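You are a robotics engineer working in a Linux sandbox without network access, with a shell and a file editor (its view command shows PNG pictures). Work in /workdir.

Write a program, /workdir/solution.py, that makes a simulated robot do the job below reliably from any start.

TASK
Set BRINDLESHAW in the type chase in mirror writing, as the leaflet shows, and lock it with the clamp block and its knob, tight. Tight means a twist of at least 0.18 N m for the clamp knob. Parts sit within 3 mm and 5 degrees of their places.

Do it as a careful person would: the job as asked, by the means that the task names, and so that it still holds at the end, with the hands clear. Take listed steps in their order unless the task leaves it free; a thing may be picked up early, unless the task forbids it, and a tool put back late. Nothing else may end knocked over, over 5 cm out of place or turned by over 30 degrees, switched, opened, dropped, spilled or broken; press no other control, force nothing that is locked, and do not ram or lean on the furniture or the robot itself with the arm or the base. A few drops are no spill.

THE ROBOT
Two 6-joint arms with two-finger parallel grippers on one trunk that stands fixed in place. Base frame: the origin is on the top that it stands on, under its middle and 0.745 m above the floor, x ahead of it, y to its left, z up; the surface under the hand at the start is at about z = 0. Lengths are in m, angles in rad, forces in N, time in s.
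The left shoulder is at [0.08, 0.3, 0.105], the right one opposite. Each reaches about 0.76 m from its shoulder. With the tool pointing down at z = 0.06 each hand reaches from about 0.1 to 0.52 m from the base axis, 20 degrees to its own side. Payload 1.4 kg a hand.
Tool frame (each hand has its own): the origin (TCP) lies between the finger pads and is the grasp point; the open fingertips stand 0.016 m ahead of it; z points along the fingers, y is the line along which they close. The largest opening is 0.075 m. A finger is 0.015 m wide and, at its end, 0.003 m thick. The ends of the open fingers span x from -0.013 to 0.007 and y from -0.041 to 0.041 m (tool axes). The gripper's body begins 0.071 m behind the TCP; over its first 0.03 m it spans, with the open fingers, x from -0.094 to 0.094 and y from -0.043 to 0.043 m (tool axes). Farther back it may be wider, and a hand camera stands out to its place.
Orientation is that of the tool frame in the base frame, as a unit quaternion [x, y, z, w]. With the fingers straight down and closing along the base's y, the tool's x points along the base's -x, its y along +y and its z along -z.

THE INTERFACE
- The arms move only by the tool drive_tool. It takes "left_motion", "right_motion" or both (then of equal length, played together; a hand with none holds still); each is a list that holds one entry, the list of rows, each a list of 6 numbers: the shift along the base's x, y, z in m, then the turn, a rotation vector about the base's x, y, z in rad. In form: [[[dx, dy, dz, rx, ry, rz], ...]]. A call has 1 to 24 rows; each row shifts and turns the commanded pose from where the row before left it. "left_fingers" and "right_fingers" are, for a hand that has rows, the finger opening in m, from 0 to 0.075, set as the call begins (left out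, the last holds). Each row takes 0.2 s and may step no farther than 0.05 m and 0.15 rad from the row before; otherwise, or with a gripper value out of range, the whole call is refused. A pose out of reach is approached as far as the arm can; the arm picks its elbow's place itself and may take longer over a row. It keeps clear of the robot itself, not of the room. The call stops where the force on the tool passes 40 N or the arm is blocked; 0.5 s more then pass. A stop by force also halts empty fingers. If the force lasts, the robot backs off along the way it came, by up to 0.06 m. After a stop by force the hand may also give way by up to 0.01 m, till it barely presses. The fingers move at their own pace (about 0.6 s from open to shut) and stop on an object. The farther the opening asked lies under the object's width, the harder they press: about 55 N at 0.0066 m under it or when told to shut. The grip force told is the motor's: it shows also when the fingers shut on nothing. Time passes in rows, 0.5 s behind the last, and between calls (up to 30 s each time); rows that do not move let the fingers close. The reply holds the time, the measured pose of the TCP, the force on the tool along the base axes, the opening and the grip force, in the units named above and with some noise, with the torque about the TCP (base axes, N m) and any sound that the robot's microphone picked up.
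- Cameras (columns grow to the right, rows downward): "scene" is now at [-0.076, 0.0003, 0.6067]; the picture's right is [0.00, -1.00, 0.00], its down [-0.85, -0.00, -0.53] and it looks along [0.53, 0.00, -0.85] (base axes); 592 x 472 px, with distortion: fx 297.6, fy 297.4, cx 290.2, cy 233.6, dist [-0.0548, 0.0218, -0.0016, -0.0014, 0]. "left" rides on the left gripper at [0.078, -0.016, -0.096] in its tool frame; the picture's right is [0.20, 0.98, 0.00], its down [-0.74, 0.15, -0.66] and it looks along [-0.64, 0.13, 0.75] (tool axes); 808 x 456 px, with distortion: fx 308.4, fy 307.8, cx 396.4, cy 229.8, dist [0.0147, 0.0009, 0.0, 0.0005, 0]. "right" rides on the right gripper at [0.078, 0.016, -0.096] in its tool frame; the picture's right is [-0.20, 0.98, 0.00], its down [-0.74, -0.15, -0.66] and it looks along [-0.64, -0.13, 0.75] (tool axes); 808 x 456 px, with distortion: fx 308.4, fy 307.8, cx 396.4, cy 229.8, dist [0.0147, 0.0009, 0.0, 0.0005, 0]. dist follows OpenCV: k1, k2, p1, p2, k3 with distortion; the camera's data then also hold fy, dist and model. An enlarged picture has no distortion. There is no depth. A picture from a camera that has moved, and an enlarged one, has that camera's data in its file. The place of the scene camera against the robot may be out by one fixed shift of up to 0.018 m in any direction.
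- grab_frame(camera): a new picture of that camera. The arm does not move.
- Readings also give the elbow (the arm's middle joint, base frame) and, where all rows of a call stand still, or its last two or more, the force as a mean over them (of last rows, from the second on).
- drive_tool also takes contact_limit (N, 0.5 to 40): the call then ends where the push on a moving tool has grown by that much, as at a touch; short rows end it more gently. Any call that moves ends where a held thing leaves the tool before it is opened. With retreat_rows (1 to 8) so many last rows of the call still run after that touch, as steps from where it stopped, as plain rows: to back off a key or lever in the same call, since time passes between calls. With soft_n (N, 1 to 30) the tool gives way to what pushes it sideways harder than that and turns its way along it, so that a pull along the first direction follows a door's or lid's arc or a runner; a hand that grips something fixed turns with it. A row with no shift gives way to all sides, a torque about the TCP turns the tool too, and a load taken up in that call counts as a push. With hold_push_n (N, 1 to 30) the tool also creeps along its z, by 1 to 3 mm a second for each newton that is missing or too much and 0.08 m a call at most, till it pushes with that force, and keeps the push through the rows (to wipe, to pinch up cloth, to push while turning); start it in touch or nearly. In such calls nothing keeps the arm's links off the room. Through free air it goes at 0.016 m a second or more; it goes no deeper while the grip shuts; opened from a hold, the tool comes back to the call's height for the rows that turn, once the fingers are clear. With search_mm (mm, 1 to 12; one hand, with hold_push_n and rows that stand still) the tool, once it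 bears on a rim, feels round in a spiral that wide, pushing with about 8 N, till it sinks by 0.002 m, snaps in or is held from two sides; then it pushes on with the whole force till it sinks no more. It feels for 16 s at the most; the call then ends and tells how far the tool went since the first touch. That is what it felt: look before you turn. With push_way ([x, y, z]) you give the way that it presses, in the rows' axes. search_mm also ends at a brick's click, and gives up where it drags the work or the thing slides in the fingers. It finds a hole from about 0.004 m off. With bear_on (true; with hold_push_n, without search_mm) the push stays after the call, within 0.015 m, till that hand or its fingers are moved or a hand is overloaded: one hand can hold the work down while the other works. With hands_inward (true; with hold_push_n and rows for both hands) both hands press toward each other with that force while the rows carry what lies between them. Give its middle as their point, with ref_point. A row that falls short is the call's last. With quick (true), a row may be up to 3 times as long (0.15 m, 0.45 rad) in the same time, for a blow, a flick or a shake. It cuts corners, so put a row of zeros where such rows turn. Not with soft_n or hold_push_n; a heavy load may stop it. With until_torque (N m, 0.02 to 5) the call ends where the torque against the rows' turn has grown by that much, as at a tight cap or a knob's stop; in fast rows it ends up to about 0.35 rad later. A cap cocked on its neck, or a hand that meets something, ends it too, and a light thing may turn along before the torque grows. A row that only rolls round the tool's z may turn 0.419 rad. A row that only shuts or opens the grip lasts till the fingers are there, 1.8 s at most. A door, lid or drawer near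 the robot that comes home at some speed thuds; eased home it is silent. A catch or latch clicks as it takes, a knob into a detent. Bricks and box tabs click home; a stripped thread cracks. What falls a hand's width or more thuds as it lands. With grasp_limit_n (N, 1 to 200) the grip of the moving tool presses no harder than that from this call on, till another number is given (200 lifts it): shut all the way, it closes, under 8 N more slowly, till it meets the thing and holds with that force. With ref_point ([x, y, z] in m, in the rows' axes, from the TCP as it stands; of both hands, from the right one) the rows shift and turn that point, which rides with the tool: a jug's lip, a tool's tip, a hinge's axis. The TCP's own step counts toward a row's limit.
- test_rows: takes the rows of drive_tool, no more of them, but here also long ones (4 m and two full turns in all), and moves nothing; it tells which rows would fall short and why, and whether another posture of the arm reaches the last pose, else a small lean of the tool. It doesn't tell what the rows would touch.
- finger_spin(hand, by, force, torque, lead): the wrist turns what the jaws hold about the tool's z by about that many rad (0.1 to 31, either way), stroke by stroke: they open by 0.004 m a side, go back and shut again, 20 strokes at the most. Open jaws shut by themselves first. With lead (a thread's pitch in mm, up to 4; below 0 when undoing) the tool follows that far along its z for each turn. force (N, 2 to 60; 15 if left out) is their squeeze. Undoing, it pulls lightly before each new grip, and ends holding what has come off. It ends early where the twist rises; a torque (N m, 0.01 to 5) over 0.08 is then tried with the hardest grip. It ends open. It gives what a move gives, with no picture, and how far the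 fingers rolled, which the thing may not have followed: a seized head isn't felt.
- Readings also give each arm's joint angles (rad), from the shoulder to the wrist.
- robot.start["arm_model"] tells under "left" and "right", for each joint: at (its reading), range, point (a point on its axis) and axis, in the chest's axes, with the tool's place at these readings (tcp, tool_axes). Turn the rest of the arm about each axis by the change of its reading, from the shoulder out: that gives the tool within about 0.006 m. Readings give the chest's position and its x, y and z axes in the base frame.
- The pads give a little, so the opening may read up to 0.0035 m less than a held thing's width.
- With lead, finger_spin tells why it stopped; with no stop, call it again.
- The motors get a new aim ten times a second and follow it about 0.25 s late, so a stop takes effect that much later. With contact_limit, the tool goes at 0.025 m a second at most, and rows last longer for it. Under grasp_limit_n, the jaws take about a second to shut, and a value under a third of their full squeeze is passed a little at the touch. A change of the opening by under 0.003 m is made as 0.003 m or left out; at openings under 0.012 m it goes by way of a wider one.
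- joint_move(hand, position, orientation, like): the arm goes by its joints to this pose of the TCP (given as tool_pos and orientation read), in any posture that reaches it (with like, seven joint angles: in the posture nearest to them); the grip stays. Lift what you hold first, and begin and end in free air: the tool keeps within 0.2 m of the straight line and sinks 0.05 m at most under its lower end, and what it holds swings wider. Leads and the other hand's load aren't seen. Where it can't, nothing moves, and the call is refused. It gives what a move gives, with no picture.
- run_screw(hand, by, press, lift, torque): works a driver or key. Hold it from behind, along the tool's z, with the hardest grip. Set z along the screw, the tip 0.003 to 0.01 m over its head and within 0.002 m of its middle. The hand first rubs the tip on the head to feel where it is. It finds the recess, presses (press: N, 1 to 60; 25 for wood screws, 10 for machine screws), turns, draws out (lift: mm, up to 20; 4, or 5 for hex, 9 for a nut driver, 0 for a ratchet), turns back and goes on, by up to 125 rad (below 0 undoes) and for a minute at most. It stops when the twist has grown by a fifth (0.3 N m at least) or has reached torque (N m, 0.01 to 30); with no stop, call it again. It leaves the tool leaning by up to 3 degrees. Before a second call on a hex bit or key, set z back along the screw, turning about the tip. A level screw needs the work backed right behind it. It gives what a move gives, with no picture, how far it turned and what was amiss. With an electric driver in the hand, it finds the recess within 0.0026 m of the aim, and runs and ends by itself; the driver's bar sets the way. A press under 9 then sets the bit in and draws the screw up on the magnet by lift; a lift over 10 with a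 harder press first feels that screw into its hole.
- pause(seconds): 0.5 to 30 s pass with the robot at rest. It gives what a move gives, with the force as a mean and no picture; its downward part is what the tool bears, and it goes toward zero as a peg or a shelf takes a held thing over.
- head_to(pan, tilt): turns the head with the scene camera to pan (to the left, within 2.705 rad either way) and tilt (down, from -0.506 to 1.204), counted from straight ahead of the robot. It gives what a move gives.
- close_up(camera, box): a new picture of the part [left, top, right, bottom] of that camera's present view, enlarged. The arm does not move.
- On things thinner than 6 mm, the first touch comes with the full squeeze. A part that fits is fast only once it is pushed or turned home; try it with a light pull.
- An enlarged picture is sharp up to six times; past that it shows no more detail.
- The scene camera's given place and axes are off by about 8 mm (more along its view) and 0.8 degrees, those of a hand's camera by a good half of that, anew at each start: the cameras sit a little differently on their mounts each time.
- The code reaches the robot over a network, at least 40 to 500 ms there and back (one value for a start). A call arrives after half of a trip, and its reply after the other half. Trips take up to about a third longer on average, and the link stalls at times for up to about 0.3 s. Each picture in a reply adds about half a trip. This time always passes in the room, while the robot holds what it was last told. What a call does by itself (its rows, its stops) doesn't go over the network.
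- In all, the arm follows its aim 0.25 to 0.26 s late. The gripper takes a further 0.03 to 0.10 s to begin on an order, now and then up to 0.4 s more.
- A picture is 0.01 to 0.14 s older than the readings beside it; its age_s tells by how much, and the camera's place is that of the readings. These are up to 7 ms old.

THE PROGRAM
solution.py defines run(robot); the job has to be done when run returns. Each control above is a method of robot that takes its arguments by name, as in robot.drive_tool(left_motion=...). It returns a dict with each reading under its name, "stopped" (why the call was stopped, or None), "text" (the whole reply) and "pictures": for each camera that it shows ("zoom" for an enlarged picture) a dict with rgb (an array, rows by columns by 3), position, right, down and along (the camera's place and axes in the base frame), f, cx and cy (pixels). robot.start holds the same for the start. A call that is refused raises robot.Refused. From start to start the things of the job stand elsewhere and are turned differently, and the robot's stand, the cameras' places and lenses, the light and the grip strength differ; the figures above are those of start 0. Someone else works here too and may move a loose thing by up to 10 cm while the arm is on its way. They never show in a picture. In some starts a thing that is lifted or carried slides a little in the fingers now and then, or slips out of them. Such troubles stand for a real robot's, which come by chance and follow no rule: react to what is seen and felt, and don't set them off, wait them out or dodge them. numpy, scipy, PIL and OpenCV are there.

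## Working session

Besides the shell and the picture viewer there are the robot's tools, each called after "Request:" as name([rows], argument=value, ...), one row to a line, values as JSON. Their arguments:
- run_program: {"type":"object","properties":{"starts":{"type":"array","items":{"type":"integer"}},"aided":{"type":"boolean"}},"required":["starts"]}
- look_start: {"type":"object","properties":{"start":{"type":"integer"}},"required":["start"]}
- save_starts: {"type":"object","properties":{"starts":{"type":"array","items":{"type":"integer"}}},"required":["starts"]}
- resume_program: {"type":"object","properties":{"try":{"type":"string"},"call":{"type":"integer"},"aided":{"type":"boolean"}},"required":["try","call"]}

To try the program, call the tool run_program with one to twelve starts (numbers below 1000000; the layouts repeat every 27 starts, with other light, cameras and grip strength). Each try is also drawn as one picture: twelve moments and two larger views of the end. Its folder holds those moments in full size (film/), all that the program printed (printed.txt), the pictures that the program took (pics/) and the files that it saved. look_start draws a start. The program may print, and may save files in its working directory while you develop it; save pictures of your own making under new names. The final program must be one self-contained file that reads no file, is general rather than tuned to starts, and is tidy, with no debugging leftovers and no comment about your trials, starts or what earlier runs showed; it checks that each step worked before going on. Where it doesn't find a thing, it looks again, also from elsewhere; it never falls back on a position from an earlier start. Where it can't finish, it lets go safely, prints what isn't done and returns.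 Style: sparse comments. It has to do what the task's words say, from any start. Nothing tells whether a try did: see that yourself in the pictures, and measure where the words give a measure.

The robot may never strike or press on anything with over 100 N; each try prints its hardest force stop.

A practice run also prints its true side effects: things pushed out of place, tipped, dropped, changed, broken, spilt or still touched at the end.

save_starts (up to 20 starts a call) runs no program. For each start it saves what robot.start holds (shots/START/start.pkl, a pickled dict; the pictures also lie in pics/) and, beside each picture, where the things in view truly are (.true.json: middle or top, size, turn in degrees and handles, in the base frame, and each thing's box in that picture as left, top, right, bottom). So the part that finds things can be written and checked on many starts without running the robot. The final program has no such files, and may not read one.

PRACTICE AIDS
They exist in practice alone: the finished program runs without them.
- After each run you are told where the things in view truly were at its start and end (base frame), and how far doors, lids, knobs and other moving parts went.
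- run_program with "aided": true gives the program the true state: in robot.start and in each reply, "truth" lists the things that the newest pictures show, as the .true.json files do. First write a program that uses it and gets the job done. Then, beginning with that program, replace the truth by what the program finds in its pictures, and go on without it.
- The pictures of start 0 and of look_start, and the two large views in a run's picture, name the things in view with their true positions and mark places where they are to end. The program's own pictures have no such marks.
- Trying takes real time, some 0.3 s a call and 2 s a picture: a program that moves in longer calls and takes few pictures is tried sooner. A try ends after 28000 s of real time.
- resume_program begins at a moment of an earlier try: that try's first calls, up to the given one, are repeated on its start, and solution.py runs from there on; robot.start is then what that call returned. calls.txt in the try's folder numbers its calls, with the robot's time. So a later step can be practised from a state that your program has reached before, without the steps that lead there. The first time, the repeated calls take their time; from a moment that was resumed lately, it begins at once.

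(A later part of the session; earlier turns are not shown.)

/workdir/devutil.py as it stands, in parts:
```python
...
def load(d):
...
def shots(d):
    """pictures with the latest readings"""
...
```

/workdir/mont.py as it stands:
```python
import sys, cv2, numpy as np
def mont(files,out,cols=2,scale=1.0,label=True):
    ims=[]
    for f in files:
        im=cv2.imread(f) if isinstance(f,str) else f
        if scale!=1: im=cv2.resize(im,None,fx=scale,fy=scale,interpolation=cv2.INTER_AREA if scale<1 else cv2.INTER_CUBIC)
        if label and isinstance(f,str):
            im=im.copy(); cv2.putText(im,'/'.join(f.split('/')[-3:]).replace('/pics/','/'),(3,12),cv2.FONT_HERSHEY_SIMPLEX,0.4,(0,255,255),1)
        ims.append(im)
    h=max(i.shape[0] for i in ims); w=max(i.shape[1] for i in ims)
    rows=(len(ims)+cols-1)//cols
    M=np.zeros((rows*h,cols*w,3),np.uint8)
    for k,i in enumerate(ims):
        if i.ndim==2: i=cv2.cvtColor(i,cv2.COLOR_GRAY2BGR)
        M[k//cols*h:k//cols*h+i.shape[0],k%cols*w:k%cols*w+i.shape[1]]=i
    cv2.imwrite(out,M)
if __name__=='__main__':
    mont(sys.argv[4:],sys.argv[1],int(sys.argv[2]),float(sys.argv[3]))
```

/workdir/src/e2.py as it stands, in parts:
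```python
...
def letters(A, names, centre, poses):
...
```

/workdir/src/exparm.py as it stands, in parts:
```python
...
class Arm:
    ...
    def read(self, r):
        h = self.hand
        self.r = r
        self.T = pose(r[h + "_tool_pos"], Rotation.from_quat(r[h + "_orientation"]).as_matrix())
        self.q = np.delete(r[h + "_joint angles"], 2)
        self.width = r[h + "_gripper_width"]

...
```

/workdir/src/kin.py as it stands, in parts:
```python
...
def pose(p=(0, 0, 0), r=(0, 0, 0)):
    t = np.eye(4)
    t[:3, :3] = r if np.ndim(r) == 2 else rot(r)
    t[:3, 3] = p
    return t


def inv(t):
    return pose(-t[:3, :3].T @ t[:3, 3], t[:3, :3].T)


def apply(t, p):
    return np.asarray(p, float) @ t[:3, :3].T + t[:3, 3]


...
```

View /workdir/v/a.png

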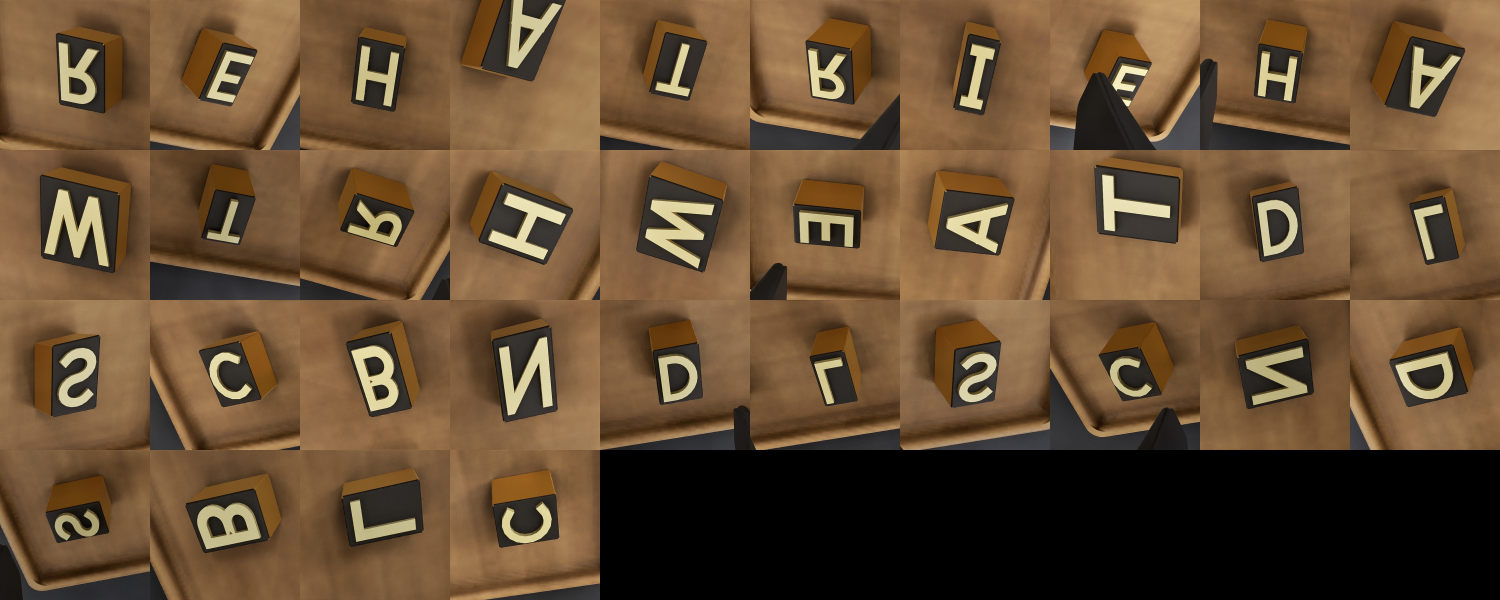

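View /workdir/v/b.png

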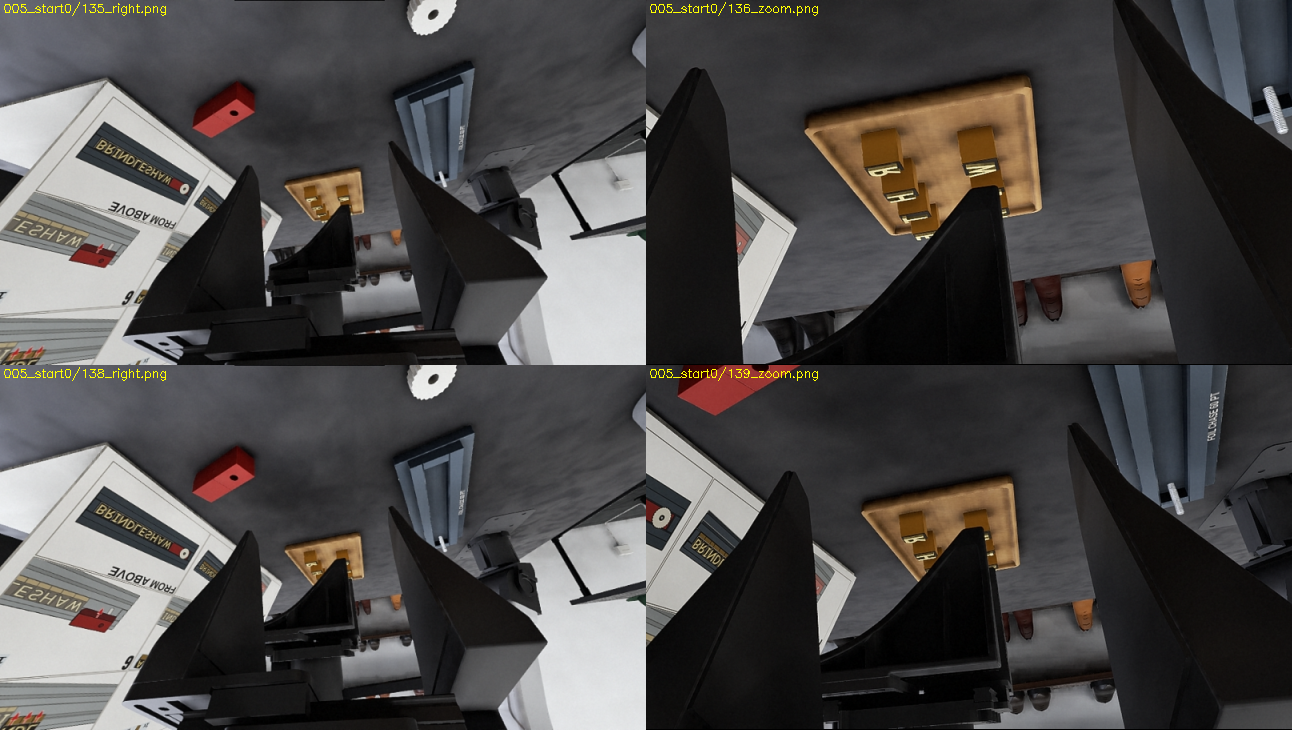

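```bash
cd /workdir && cat > src/view.py <<'EOF'


class View:
    """A picture with its camera; `eye` maps camera axes to the frame it is used in."""

    def __init__(self, pic, eye=None):
        self.rgb = np.asarray(pic["rgb"], np.float32)
        self.h, self.w = self.rgb.shape[:2]
        self.f = np.array([pic["f"], pic.get("fy", pic["f"])])
        self.c = np.array([pic["cx"], pic["cy"]])
        self.dist = np.array(pic.get("dist", np.zeros(5)), float)
        u, _, v = np.linalg.svd(np.column_stack([pic["right"], pic["down"], pic["along"]]))
        self.eye = pose(pic["position"], u @ v) if eye is None else eye
        self.hidden = None

    def pixels(self, p):
        z = np.maximum(p[..., 2], 1e-3)
        x, y = p[..., 0] / z, p[..., 1] / z
        k1, k2, p1, p2 = self.dist[:4]
        r = np.minimum(x * x + y * y, 4.0)
        g = 1 + k1 * r + k2 * r * r
        return np.stack([x * g + 2 * p1 * x * y + p2 * (r + 2 * x * x),
                         y * g + p1 * (r + 2 * y * y) + 2 * p2 * x * y], -1) * self.f + self.c

    def project(self, p):
        return self.pixels(apply(inv(self.eye), p))

    def rays(self, uv):
        k = np.array([[self.f[0], 0, self.c[0]], [0, self.f[1], self.c[1]], [0, 0, 1]])
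        xy = cv2.undistortPoints(np.asarray(uv, float).reshape(-1, 1, 2), k, self.dist).reshape(-1, 2)
        return np.column_stack([xy, np.ones(len(xy))]) @ self.eye[:3, :3].T

    def on_level(self, uv, z):
        d = self.rays(uv)
        return self.eye[:3, 3] + d * ((z - self.eye[2, 3]) / np.minimum(d[:, 2], -1e-3))[:, None]

    def inside(self, uv, margin=0.0):
        u, v = uv[..., 0], uv[..., 1]
        return (u > margin) & (u < self.w - 1 - margin) & (v > margin) & (v < self.h - 1 - margin)

    def sample(self, uv, image=None):
        uv = np.asarray(uv, np.float32)
        return cv2.remap(self.rgb if image is None else image, uv[..., 0], uv[..., 1], cv2.INTER_LINEAR)

    def rectify(self, frame, xs, ys, z=0.0, image=None):
        x, y = np.meshgrid(xs, ys)
        return self.sample(self.project(apply(frame, np.stack([x, y, np.full_like(x, z)], -1))), image)
EOF
cat > calib0.py <<'EOF'
from devutil import *
exec(open('src/kin.py').read()+open('src/view.py').read())
from scipy.optimize import least_squares
def measure(v,T,P,D,R,sign=None):
    """T: object->camera. returns measured uv, normal, ok"""
    pc=apply(T,P); uv=v.pixels(pc); t=v.pixels(apply(T,P+D*1e-4))-uv
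    t/=np.linalg.norm(t,axis=1,keepdims=True)+1e-12; n=np.c_[t[:,1],-t[:,0]]
    s=np.arange(-R-2,R+2.01,0.5)
    im=np.sqrt(v.rgb)
    prof=sum(v.sample(uv[:,None]+n[:,None]*s[None,:,None]+t[:,None]*k,im) for k in(-2,-1,0,1,2))/5
    from scipy.ndimage import gaussian_filter1d
    g=np.linalg.norm(gaussian_filter1d(prof,1.5,axis=1,order=1),axis=2)
    w=g*np.exp(-0.5*(s/(R*0.8))**2); w[:,:4]=0; w[:,-4:]=0
    pk=(g>=np.roll(g,1,1))&(g>=np.roll(g,-1,1)); w*=pk
    j=np.clip(w.argmax(1),1,len(s)-2); i=np.arange(len(j))
    a,b,c=g[i,j-1],g[i,j],g[i,j+1]
    d=s[j]+0.5*np.clip(0.5*(a-c)/(a-2*b+c-1e-9),-1,1)
    ok=v.inside(uv,R+3)&(b>0.04)&(w.max(1)>0)
    return uv+n*d[:,None],n,ok
def seg(a,b,n,m=0.12):
    a,b=np.array(a,float),np.array(b,float); s=np.linspace(m,1-m,n)[:,None]
    return a+(b-a)*s,np.tile((b-a)/np.linalg.norm(b-a),(n,1))
def draw(v,T,P,col=(0,255,0),im=None,k=1):
    if im is None: im=cv2.resize(v.rgb[:,:,::-1].astype(np.uint8),None,fx=k,fy=k,interpolation=cv2.INTER_CUBIC)
    for u in v.pixels(apply(T,P)):
        if abs(u).max()<3000: cv2.circle(im,tuple(np.round(((u+.5)*k-.5)*8).astype(int)),8,col,-1,cv2.LINE_AA,3)
    return im
EOF
cat > calib1.py <<'EOF'
exec(open('calib0.py').read())
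from mont import mont
S=shots(5)
W=dict(zip('brindleshawtc',[14,14,10,16,15,13,13,14,15,18,21,15,14]))
grid=dict(e=(-75,27),t=(-25,27),h=(25,27),r=(75,27),a=(-50,-27),i=(0,-27),w=(50,-27),s=(-75,27),d=(-25,27),l=(25,27),c=(75,27),n=(-25,-27),b=(25,-27))
groups=[]
for p in S[3:]:
    if p['kind']!='zoom': groups.append((p,[]))
    elif p['note']['tag']=='letter': groups[-1][1].append(p)
groups=[g for g in groups if g[1]]
L='brindleshawtc'
def dims(x,c): return x[L.index(c)],x[13],x[14]
def model(x,c,cam):
    w,d,h=dims(x,c); o=np.array([grid[c][0]*1e-3,np.sign(grid[c][1])*x[15],0]); cam=cam-o
    a,b=w/2,d/2; E=[]
    C=[(a,b),(-a,b),(-a,-b),(a,-b)]; N=[(0,1),(-1,0),(0,-1),(1,0)]
    vis=[np.dot(N[k],cam[:2]-C[k])>0 for k in range(4)]
    for k in range(4):
        p,q=C[k],C[(k+1)%4]
        E.append(seg((*p,h),(*q,h),10))
        if vis[k]: E.append(seg((*p,0),(*q,0),10))
        if vis[k]!=vis[k-1]: E.append(seg((*p,0),(*p,h),8))
    return np.vstack([e[0] for e in E])+o,np.vstack([e[1] for e in E])
x=np.r_[[W[c]*1e-3 for c in L],0.021,0.0215,0.027]
Ts=[];V=[]
for full,zs in groups:
    v=View(full); yaw=np.radians(-91 if full['cam']=='left' else -101); o=(0.363,0.27,0.004) if full['cam']=='left' else (0.24,-0.236,0.004)
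    T0=inv(v.eye)@pose(o,(0,0,yaw))
    P=np.array([(*grid[z['note']['c']],23) for z in zs])*1e-3; uv=np.array([z['note']['uv'] for z in zs])
    f=lambda d:np.r_[(v.pixels(apply(pose(d[:3],d[3:])@T0,P))-uv).ravel()/2,d[:3]/0.01,d[3:]/0.04]
    d=least_squares(f,np.zeros(6),loss='soft_l1').x
    Ts.append(pose(d[:3],d[3:])@T0); V.append([(z['note']['c'],View(z)) for z in zs])
for it,R in enumerate([25,20,14,8,5,3,3]):
    M=[]
    for g,vs in enumerate(V):
        cam=inv(Ts[g])[:3,3]
        for c,v in vs:
            P,D=model(x,c,cam); M.append((g,c,v,cam,*measure(v,Ts[g],P,D,R)))
    def f(y):
        xx=x+y[:16]*1e-3; r=[]
        for g,c,v,cam,uv,n,ok in M:
            d=y[16+6*g:22+6*g]*1e-3
            P=model(xx,c,cam)[0]
            if len(P)!=len(uv): r.append(np.zeros(ok.sum())); continue
            r.append(((v.pixels(apply(pose(d[:3],d[3:]*5)@Ts[g],P))-uv)*n).sum(1)[ok])
        return np.r_[np.concatenate(r),y[:16]*(30 if it<2 else 1)]
    s=least_squares(f,np.zeros(16+6*len(V)),loss='cauchy',f_scale=R/4,diff_step=None); y=s.x
    x=x+y[:16]*1e-3
    for g in range(len(V)): d=y[16+6*g:22+6*g]*1e-3; Ts[g]=pose(d[:3],d[3:]*5)@Ts[g]
    print(R,np.median(abs(s.fun)),x*1e3)
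pickle.dump((x,Ts,[[(c,v) for c,v in vs] for vs in V]),open('/tmp/letters.pkl','wb'))
ims=[]
for g,vs in enumerate(V):
    c,v=vs[1]; ims.append(draw(v,Ts[g],model(x,c,inv(Ts[g])[:3,3])[0])[:,204:604])
mont(ims,'v/a.png',4,0.8)
EOF
time python3 calib1.py
```

```text
25 1.2448737260088594 [12.7949 14.0017  9.1719 14.6445 14.2848 12.1501 13.0231 14.0022 13.8882 17.3783 20.9307 14.9219 16.1868 20.5736 20.731  26.9884]
20 1.2692361364172624 [12.8085 14.0307  9.1409 13.7229 13.9024 11.8564 13.0704 14.0356 12.4242 17.3387 21.0178 14.8854 16.1261 20.6792 20.7183 26.9748]
14 0.9494864427135258 [12.8146 14.0302  9.2298 13.5868 14.0099 11.8349 13.1415 14.0877 12.1087 17.3693 21.1094 14.8962 16.0805 20.8347 20.7239 27.0074]
8 0.6796542031751883 [12.8061 14.0067  9.5611 13.6658 14.5717 11.8577 13.1822 14.0897 11.9893 17.4159 21.1122 14.9427 16.0627 20.942  20.7913 27.0345]
5 0.5101705027291872 [12.8532 14.0241  9.5969 14.5944 15.0068 11.9835 13.2172 14.1324 11.8595 17.4502 21.1165 14.9931 15.9796 20.9834 20.7685 27.0387]
3 0.4068342261237906 [12.8818 14.0644  9.6143 14.7226 15.1227 12.0126 13.2732 14.1787 11.7584 17.4768 21.1216 15.0213 15.9122 21.0062 20.7104 27.037 ]
3 0.39823623143323944 [12.878  14.0687  9.615  15.0103 15.0983 11.9853 13.2802 14.1657 11.7295 17.4815 21.1243 15.0253 15.8361 21.011  20.6876 27.0385]
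real	1m22.192s
user	1m39.304s
sys	0m0.583s
```

View /workdir/v/a.png

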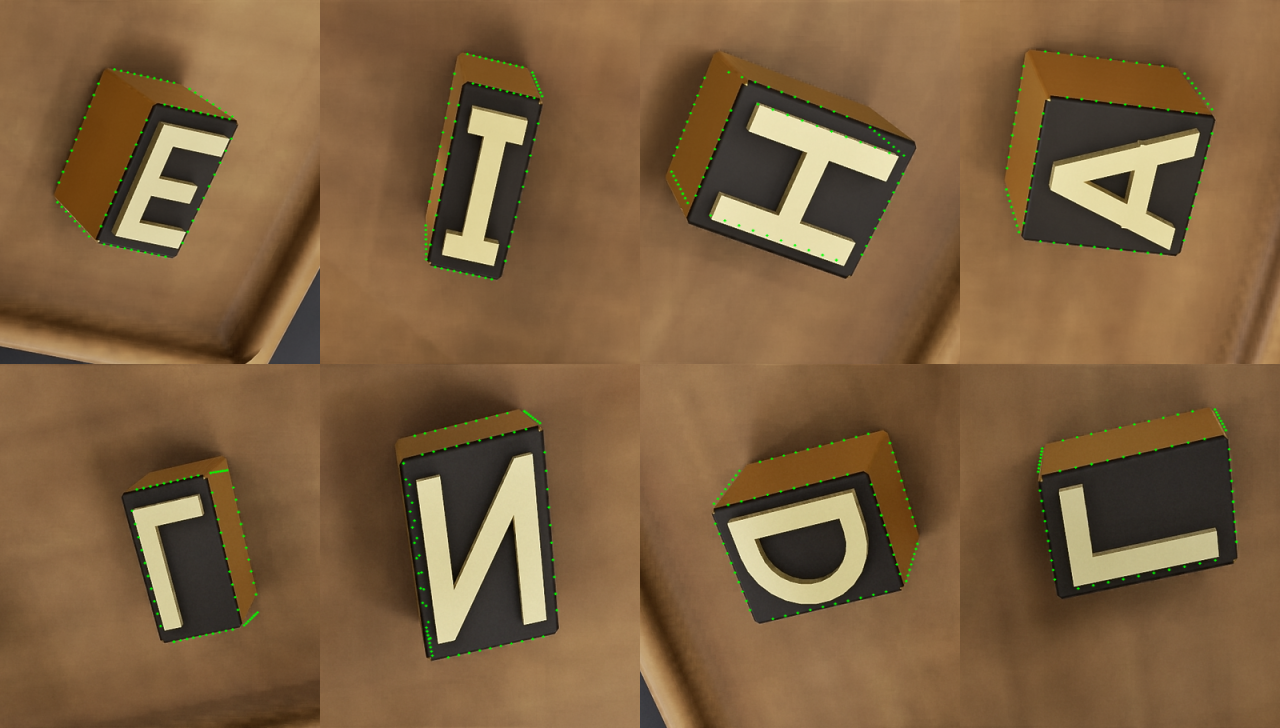

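```bash
cd /workdir && python3 - <<'EOF'
s=open('calib0.py').read()
s=s.replace("g=np.linalg.norm(gaussian_filter1d(prof,1.5,axis=1,order=1),axis=2)","G=gaussian_filter1d(prof,1.5,axis=1,order=1); g=np.linalg.norm(G,axis=2)\n    if sign is not None:\n        has=np.abs(sign).sum(1)>0; g[has]=np.maximum((G*sign[:,None]).sum(2),0)[has]")
open('calib0.py','w').write(s)
s=open('calib1.py').read()
s=s.replace("""        E.append(seg((*p,h),(*q,h),10))
        if vis[k]: E.append(seg((*p,0),(*q,0),10))
        if vis[k]!=vis[k-1]: E.append(seg((*p,0),(*p,h),8))
    return np.vstack([e[0] for e in E])+o,np.vstack([e[1] for e in E])""","""        E.append((*seg((*q,h),(*p,h),10),np.tile((1,0,-0.3),(10,1))))
        if vis[k]: E.append((*seg((*q,0),(*p,0),10),np.tile((-0.6,0,1),(10,1))))
        if vis[k] and not vis[k-1]: E.append((*seg((*p,0),(*p,h),8),np.tile((-0.6,0,1),(8,1))))
        if vis[k-1] and not vis[k]: E.append((*seg((*p,h),(*p,0),8),np.tile((-0.6,0,1),(8,1))))
    return np.vstack([e[0] for e in E])+o,np.vstack([e[1] for e in E]),np.vstack([e[2] for e in E])""")
s=s.replace("P,D=model(x,c,cam); M.append((g,c,v,cam,*measure(v,Ts[g],P,D,R)))","P,D,K=model(x,c,cam); M.append((g,c,v,cam,*measure(v,Ts[g],P,D,R,K)))")
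s=s.replace("f_scale=R/4,diff_step=None","f_scale=R/4,max_nfev=5").replace("[25,20,14,8,5,3,3]","[22,14,8,5,3]")
open('calib1.py','w').write(s)
EOF
export OMP_NUM_THREADS=1; time python3 calib1.py
```

```text
22 2.0622594895829676 [14.0422 14.1644  9.8726 15.806  14.911  12.9273 13.0225 14.0248 14.8791 17.8326 20.9505 14.9239 14.2208 20.6559 20.5671 26.9392]
14 0.9994541775469756 [13.5335 14.325   9.2283 15.7043 15.1169 12.6769 13.0535 14.0903 14.9072 17.3967 20.9795 14.9201 16.1284 20.8369 20.9601 27.0541]
8 0.5638279165207098 [13.6366 14.3207  9.5808 15.7231 15.1682 12.6806 13.1845 14.107  14.9559 17.4012 21.0353 15.0328 16.3763 20.9095 21.3446 27.0121]
5 0.4151747199583379 [13.6712 14.3865  9.5988 15.7425 15.2233 12.6865 13.2104 14.1563 14.9878 17.4438 21.0514 14.9943 16.4137 20.9528 21.2962 27.0065]
3 0.3130476927213628 [13.6987 14.4487  9.5909 15.7675 15.2704 12.6969 13.2461 14.1951 14.9982 17.462  21.06   15.0045 16.4527 20.9795 21.2282 27.0038]
real	0m24.703s
user	0m24.001s
sys	0m0.540s
```

View /workdir/v/a.png

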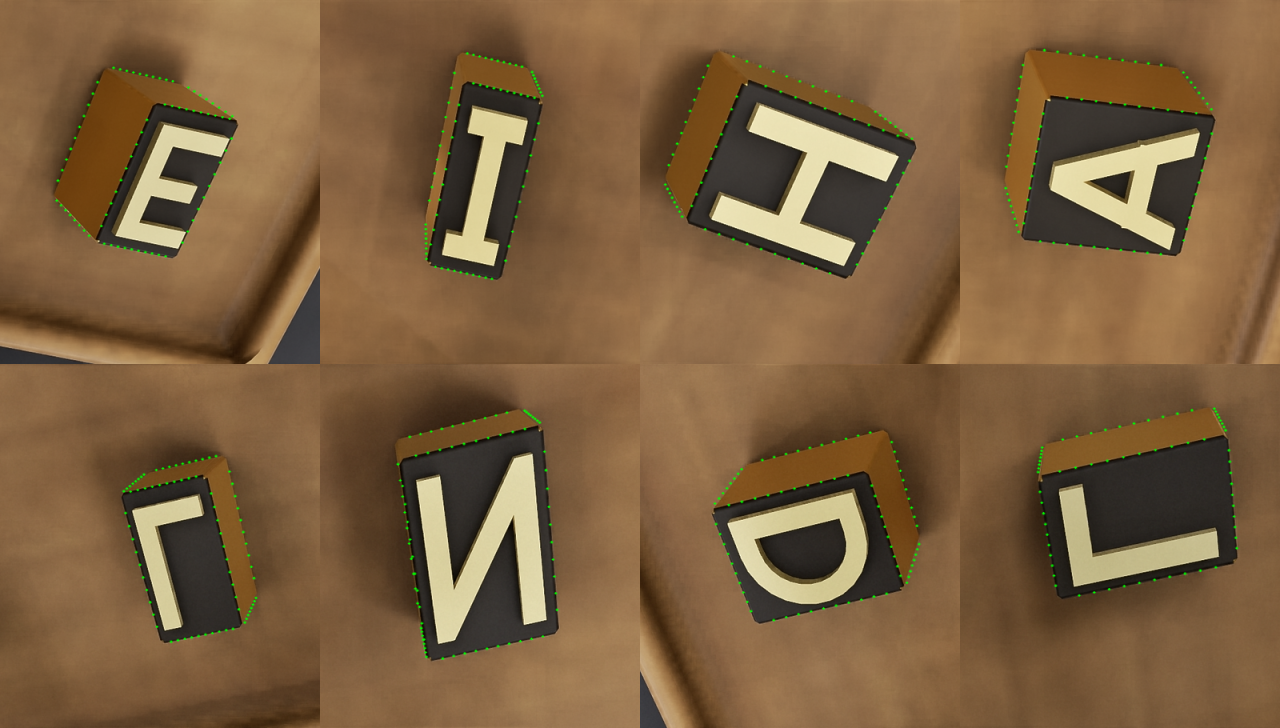

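```bash
cd /workdir && cat > calib2.py <<'EOF'
exec(open('calib0.py').read())
from mont import mont
x,Ts,V=pickle.load(open('/tmp/letters.pkl','rb'))
grid=dict(e=(-75,27),t=(-25,27),h=(25,27),r=(75,27),a=(-50,-27),i=(0,-27),w=(50,-27),s=(-75,27),d=(-25,27),l=(25,27),c=(75,27),n=(-25,-27),b=(25,-27))
xs=np.arange(-120,121)*1e-4; ys=-xs
def rect(z):
    out={}
    for g,vs in enumerate(V):
        for c,v in vs:
            v.eye=inv(Ts[g]); F=pose((grid[c][0]*1e-3,grid[c][1]*1e-3,0))
            im=v.rectify(F,xs,ys,z); gch=im[...,1]; top=np.percentile(gch,97)
            e=v.eye[:3,3]-F[:3,3]
            out.setdefault(c,[]).append((im,gch>0.85*top,e[2]/np.linalg.norm(e)))
    return out
for z in (0.0222,0.0225,0.0228,0.023,0.0232,0.0235):
    o=rect(z); print(z,np.mean([np.mean([ (a[1]&b[1]).sum()/(a[1]|b[1]).sum() for a in l for b in l if a is not b]) for l in o.values() if len(l)>1]))
o=rect(0.023); ims=[];best={}
for c in 'brindleshawtc':
    l=o[c]; 
    if c=='a': l=l[1:]
    im=max(l,key=lambda a:a[2])[0]; best[c]=im
    im=im[:,:,::-1].astype(np.uint8).copy()
    for k in range(20,240,20): im[k,::4]=(0,0,255) if k!=120 else (0,255,0); im[::4,k]=(0,0,255) if k!=120 else (0,255,0)
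    ims.append(im)
mont(ims,'v/a.png',5,1.3)
pickle.dump(o,open('/tmp/glyphs.pkl','wb'))
EOF
python3 calib2.py
```

```text
0.0222 0.8099553633079705
0.0225 0.8452008089699085
0.0228 0.8777346526156804
0.023 0.8990855441655764
0.0232 0.9217649122186176
0.0235 0.9499342107924993
```

View /workdir/v/a.png

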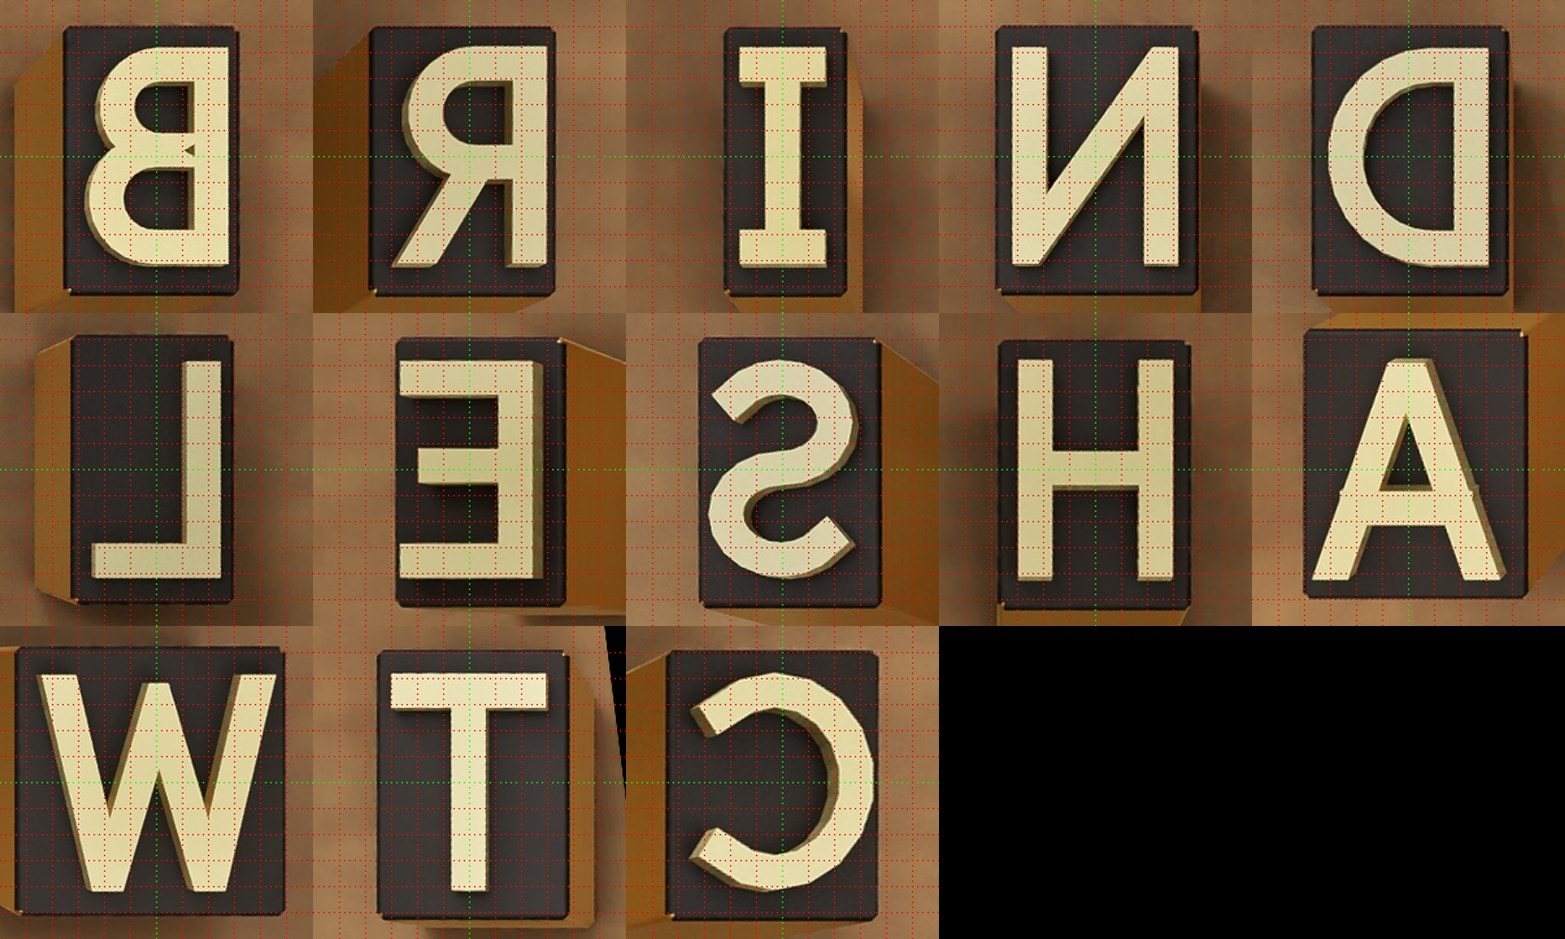

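```bash
cd /workdir && cat > calib3.py <<'EOF'
exec(open('calib2.py').read().split('for z in (0.0222')[0])
for z in (0.0234,0.0236,0.0238,0.024):
    o=rect(z); print(z,np.mean([np.mean([ (a[1]&b[1]).sum()/(a[1]|b[1]).sum() for a in l for b in l if a is not b]) for l in o.values() if len(l)>1]))
xs=np.arange(-480,481)*0.25e-4; ys=-xs
o=rect(0.0236); G={}
for c in 'brindleshawtc':
    l=o[c]
    if c=='a': l=l[1:]
    if c=='e': l=[l[0],l[2]]
    acc=0
    for im,_,e in l:
        g=im[...,1]; top=cv2.dilate(cv2.blur(g,(25,25)),np.ones((121,121))); top=np.maximum(top,0.85*np.percentile(g,97))
        acc=acc+np.clip((g/top-0.68)/0.15+0.5,0,1)
    m=(acc/len(l)>0.5).astype(np.uint8); m[:120]=0; m[-120:]=0
    w=int((x['brindleshawtc'.index(c)]/2-0.0008)/0.25e-4); m[:,:480-w]=0; m[:,480+w:]=0
    cs,h=cv2.findContours(m,cv2.RETR_CCOMP,cv2.CHAIN_APPROX_NONE)
    polys=[]
    for k in cs:
        if cv2.contourArea(k)<3000: continue
        p=cv2.approxPolyDP(k,5.5,True)[:,0]; p=np.c_[p[:,0]-480,480-p[:,1]]/4
        polys.append(np.round(p).astype(int))
    G[c]=polys; print(c,[' '.join(f'{a},{b}' for a,b in p) for p in polys])
pickle.dump(G,open('/tmp/G.pkl','wb'))
EOF
python3 calib3.py
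cat > calib4.py <<'EOF'
exec(open('calib0.py').read())
from mont import mont
S=shots(5)
mont([S[i]['file'] for i in (25,26,28,33,37,38)],'v/a.png',2,1)
EOF
python3 calib4.py
```

```text
0.0234 0.9425337793685524
0.0236 0.9531901233455464
0.0238 0.9421223812996461
0.024 0.9221648049121081
b ['-18,78 -34,67 -43,52 -45,30 -42,21 -33,6 -47,-6 -51,-14 -53,-39 -50,-50 -44,-62 -36,-71 -16,-81 -4,-83 53,-83 53,82 0,83', '-22,-18 -10,-10 27,-9 28,-56 -8,-57 -19,-51 -25,-43 -27,-36 -26,-24', '-16,48 -4,56 27,57 27,18 3,17 -8,19 -15,25 -18,32 -19,40']
r ['56,83 -8,82 -24,75 -39,62 -46,51 -49,38 -49,26 -46,14 -34,-4 -16,-16 -57,-84 -27,-83 11,-20 23,-18 31,-20 31,-84 56,-83', '-18,47 -5,56 30,57 31,8 0,7 -14,13 -19,19 -23,30 -22,39']
i ['-32,82 -32,56 -13,56 -13,-58 -32,-58 -32,-83 33,-84 33,-58 14,-58 13,-55 14,56 33,56 33,82']
n ['-63,82 -63,-83 -43,-82 37,30 38,-83 63,-83 63,82 42,81 -38,-30 -37,82']
d ['-20,73 -36,61 -47,47 -58,24 -61,10 -60,-13 -56,-30 -48,-47 -31,-66 -20,-74 -2,-81 17,-84 61,-84 61,82 14,82 -2,80', '34,57 36,50 36,-57 6,-56 -10,-49 -26,-33 -32,-21 -35,-8 -35,6 -32,18 -26,32 -17,42 -6,50 7,55']
l ['48,82 22,82 22,-56 -48,-57 -48,-83 48,-83']
e ['-50,82 -50,57 22,58 25,56 24,16 -36,16 -36,-10 24,-10 25,-57 -50,-57 -50,-82 51,-83 51,82']
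s ['-2,83 -16,81 -32,74 -52,56 -35,37 -18,52 -10,55 -1,57 10,56 18,52 25,46 28,40 28,30 17,17 10,14 -16,11 -34,2 -44,-6 -52,-19 -55,-36 -50,-53 -43,-64 -31,-74 -14,-82 6,-83 19,-80 33,-74 52,-57 52,-55 36,-37 17,-53 2,-57 -10,-56 -18,-52 -25,-44 -28,-36 -27,-29 -19,-19 -11,-15 16,-11 33,-4 45,6 52,19 56,36 52,51 42,66 31,75 16,81']
h ['-59,83 -59,-84 -34,-83 -33,-13 32,-13 33,-83 58,-84 59,82 33,82 33,13 -31,12 -34,14 -34,82']
a ['-14,83 -47,-12 -51,-15 -51,-23 -72,-83 -45,-83 -30,-42 29,-41 45,-83 72,-83 51,-22 51,-15 48,-14 15,82', '0,44 20,-15 -21,-15']
w ['89,83 63,82 38,-26 7,76 -8,76 -38,-26 -64,82 -90,82 -51,-82 -28,-82 -1,11 27,-82 51,-82']
t ['-59,83 -59,56 -13,56 -13,-82 13,-83 13,56 59,56 59,82']
c ['-11,83 -36,78 -67,57 -53,36 -25,54 -10,57 9,53 22,45 34,30 40,12 40,-9 34,-28 23,-43 8,-53 -6,-56 -25,-54 -54,-36 -58,-38 -57,-39 -62,-44 -59,-38 -62,-40 -70,-57 -67,-57 -35,-78 -8,-83 18,-78 42,-61 57,-41 66,-15 66,12 58,41 40,64 17,78']
```

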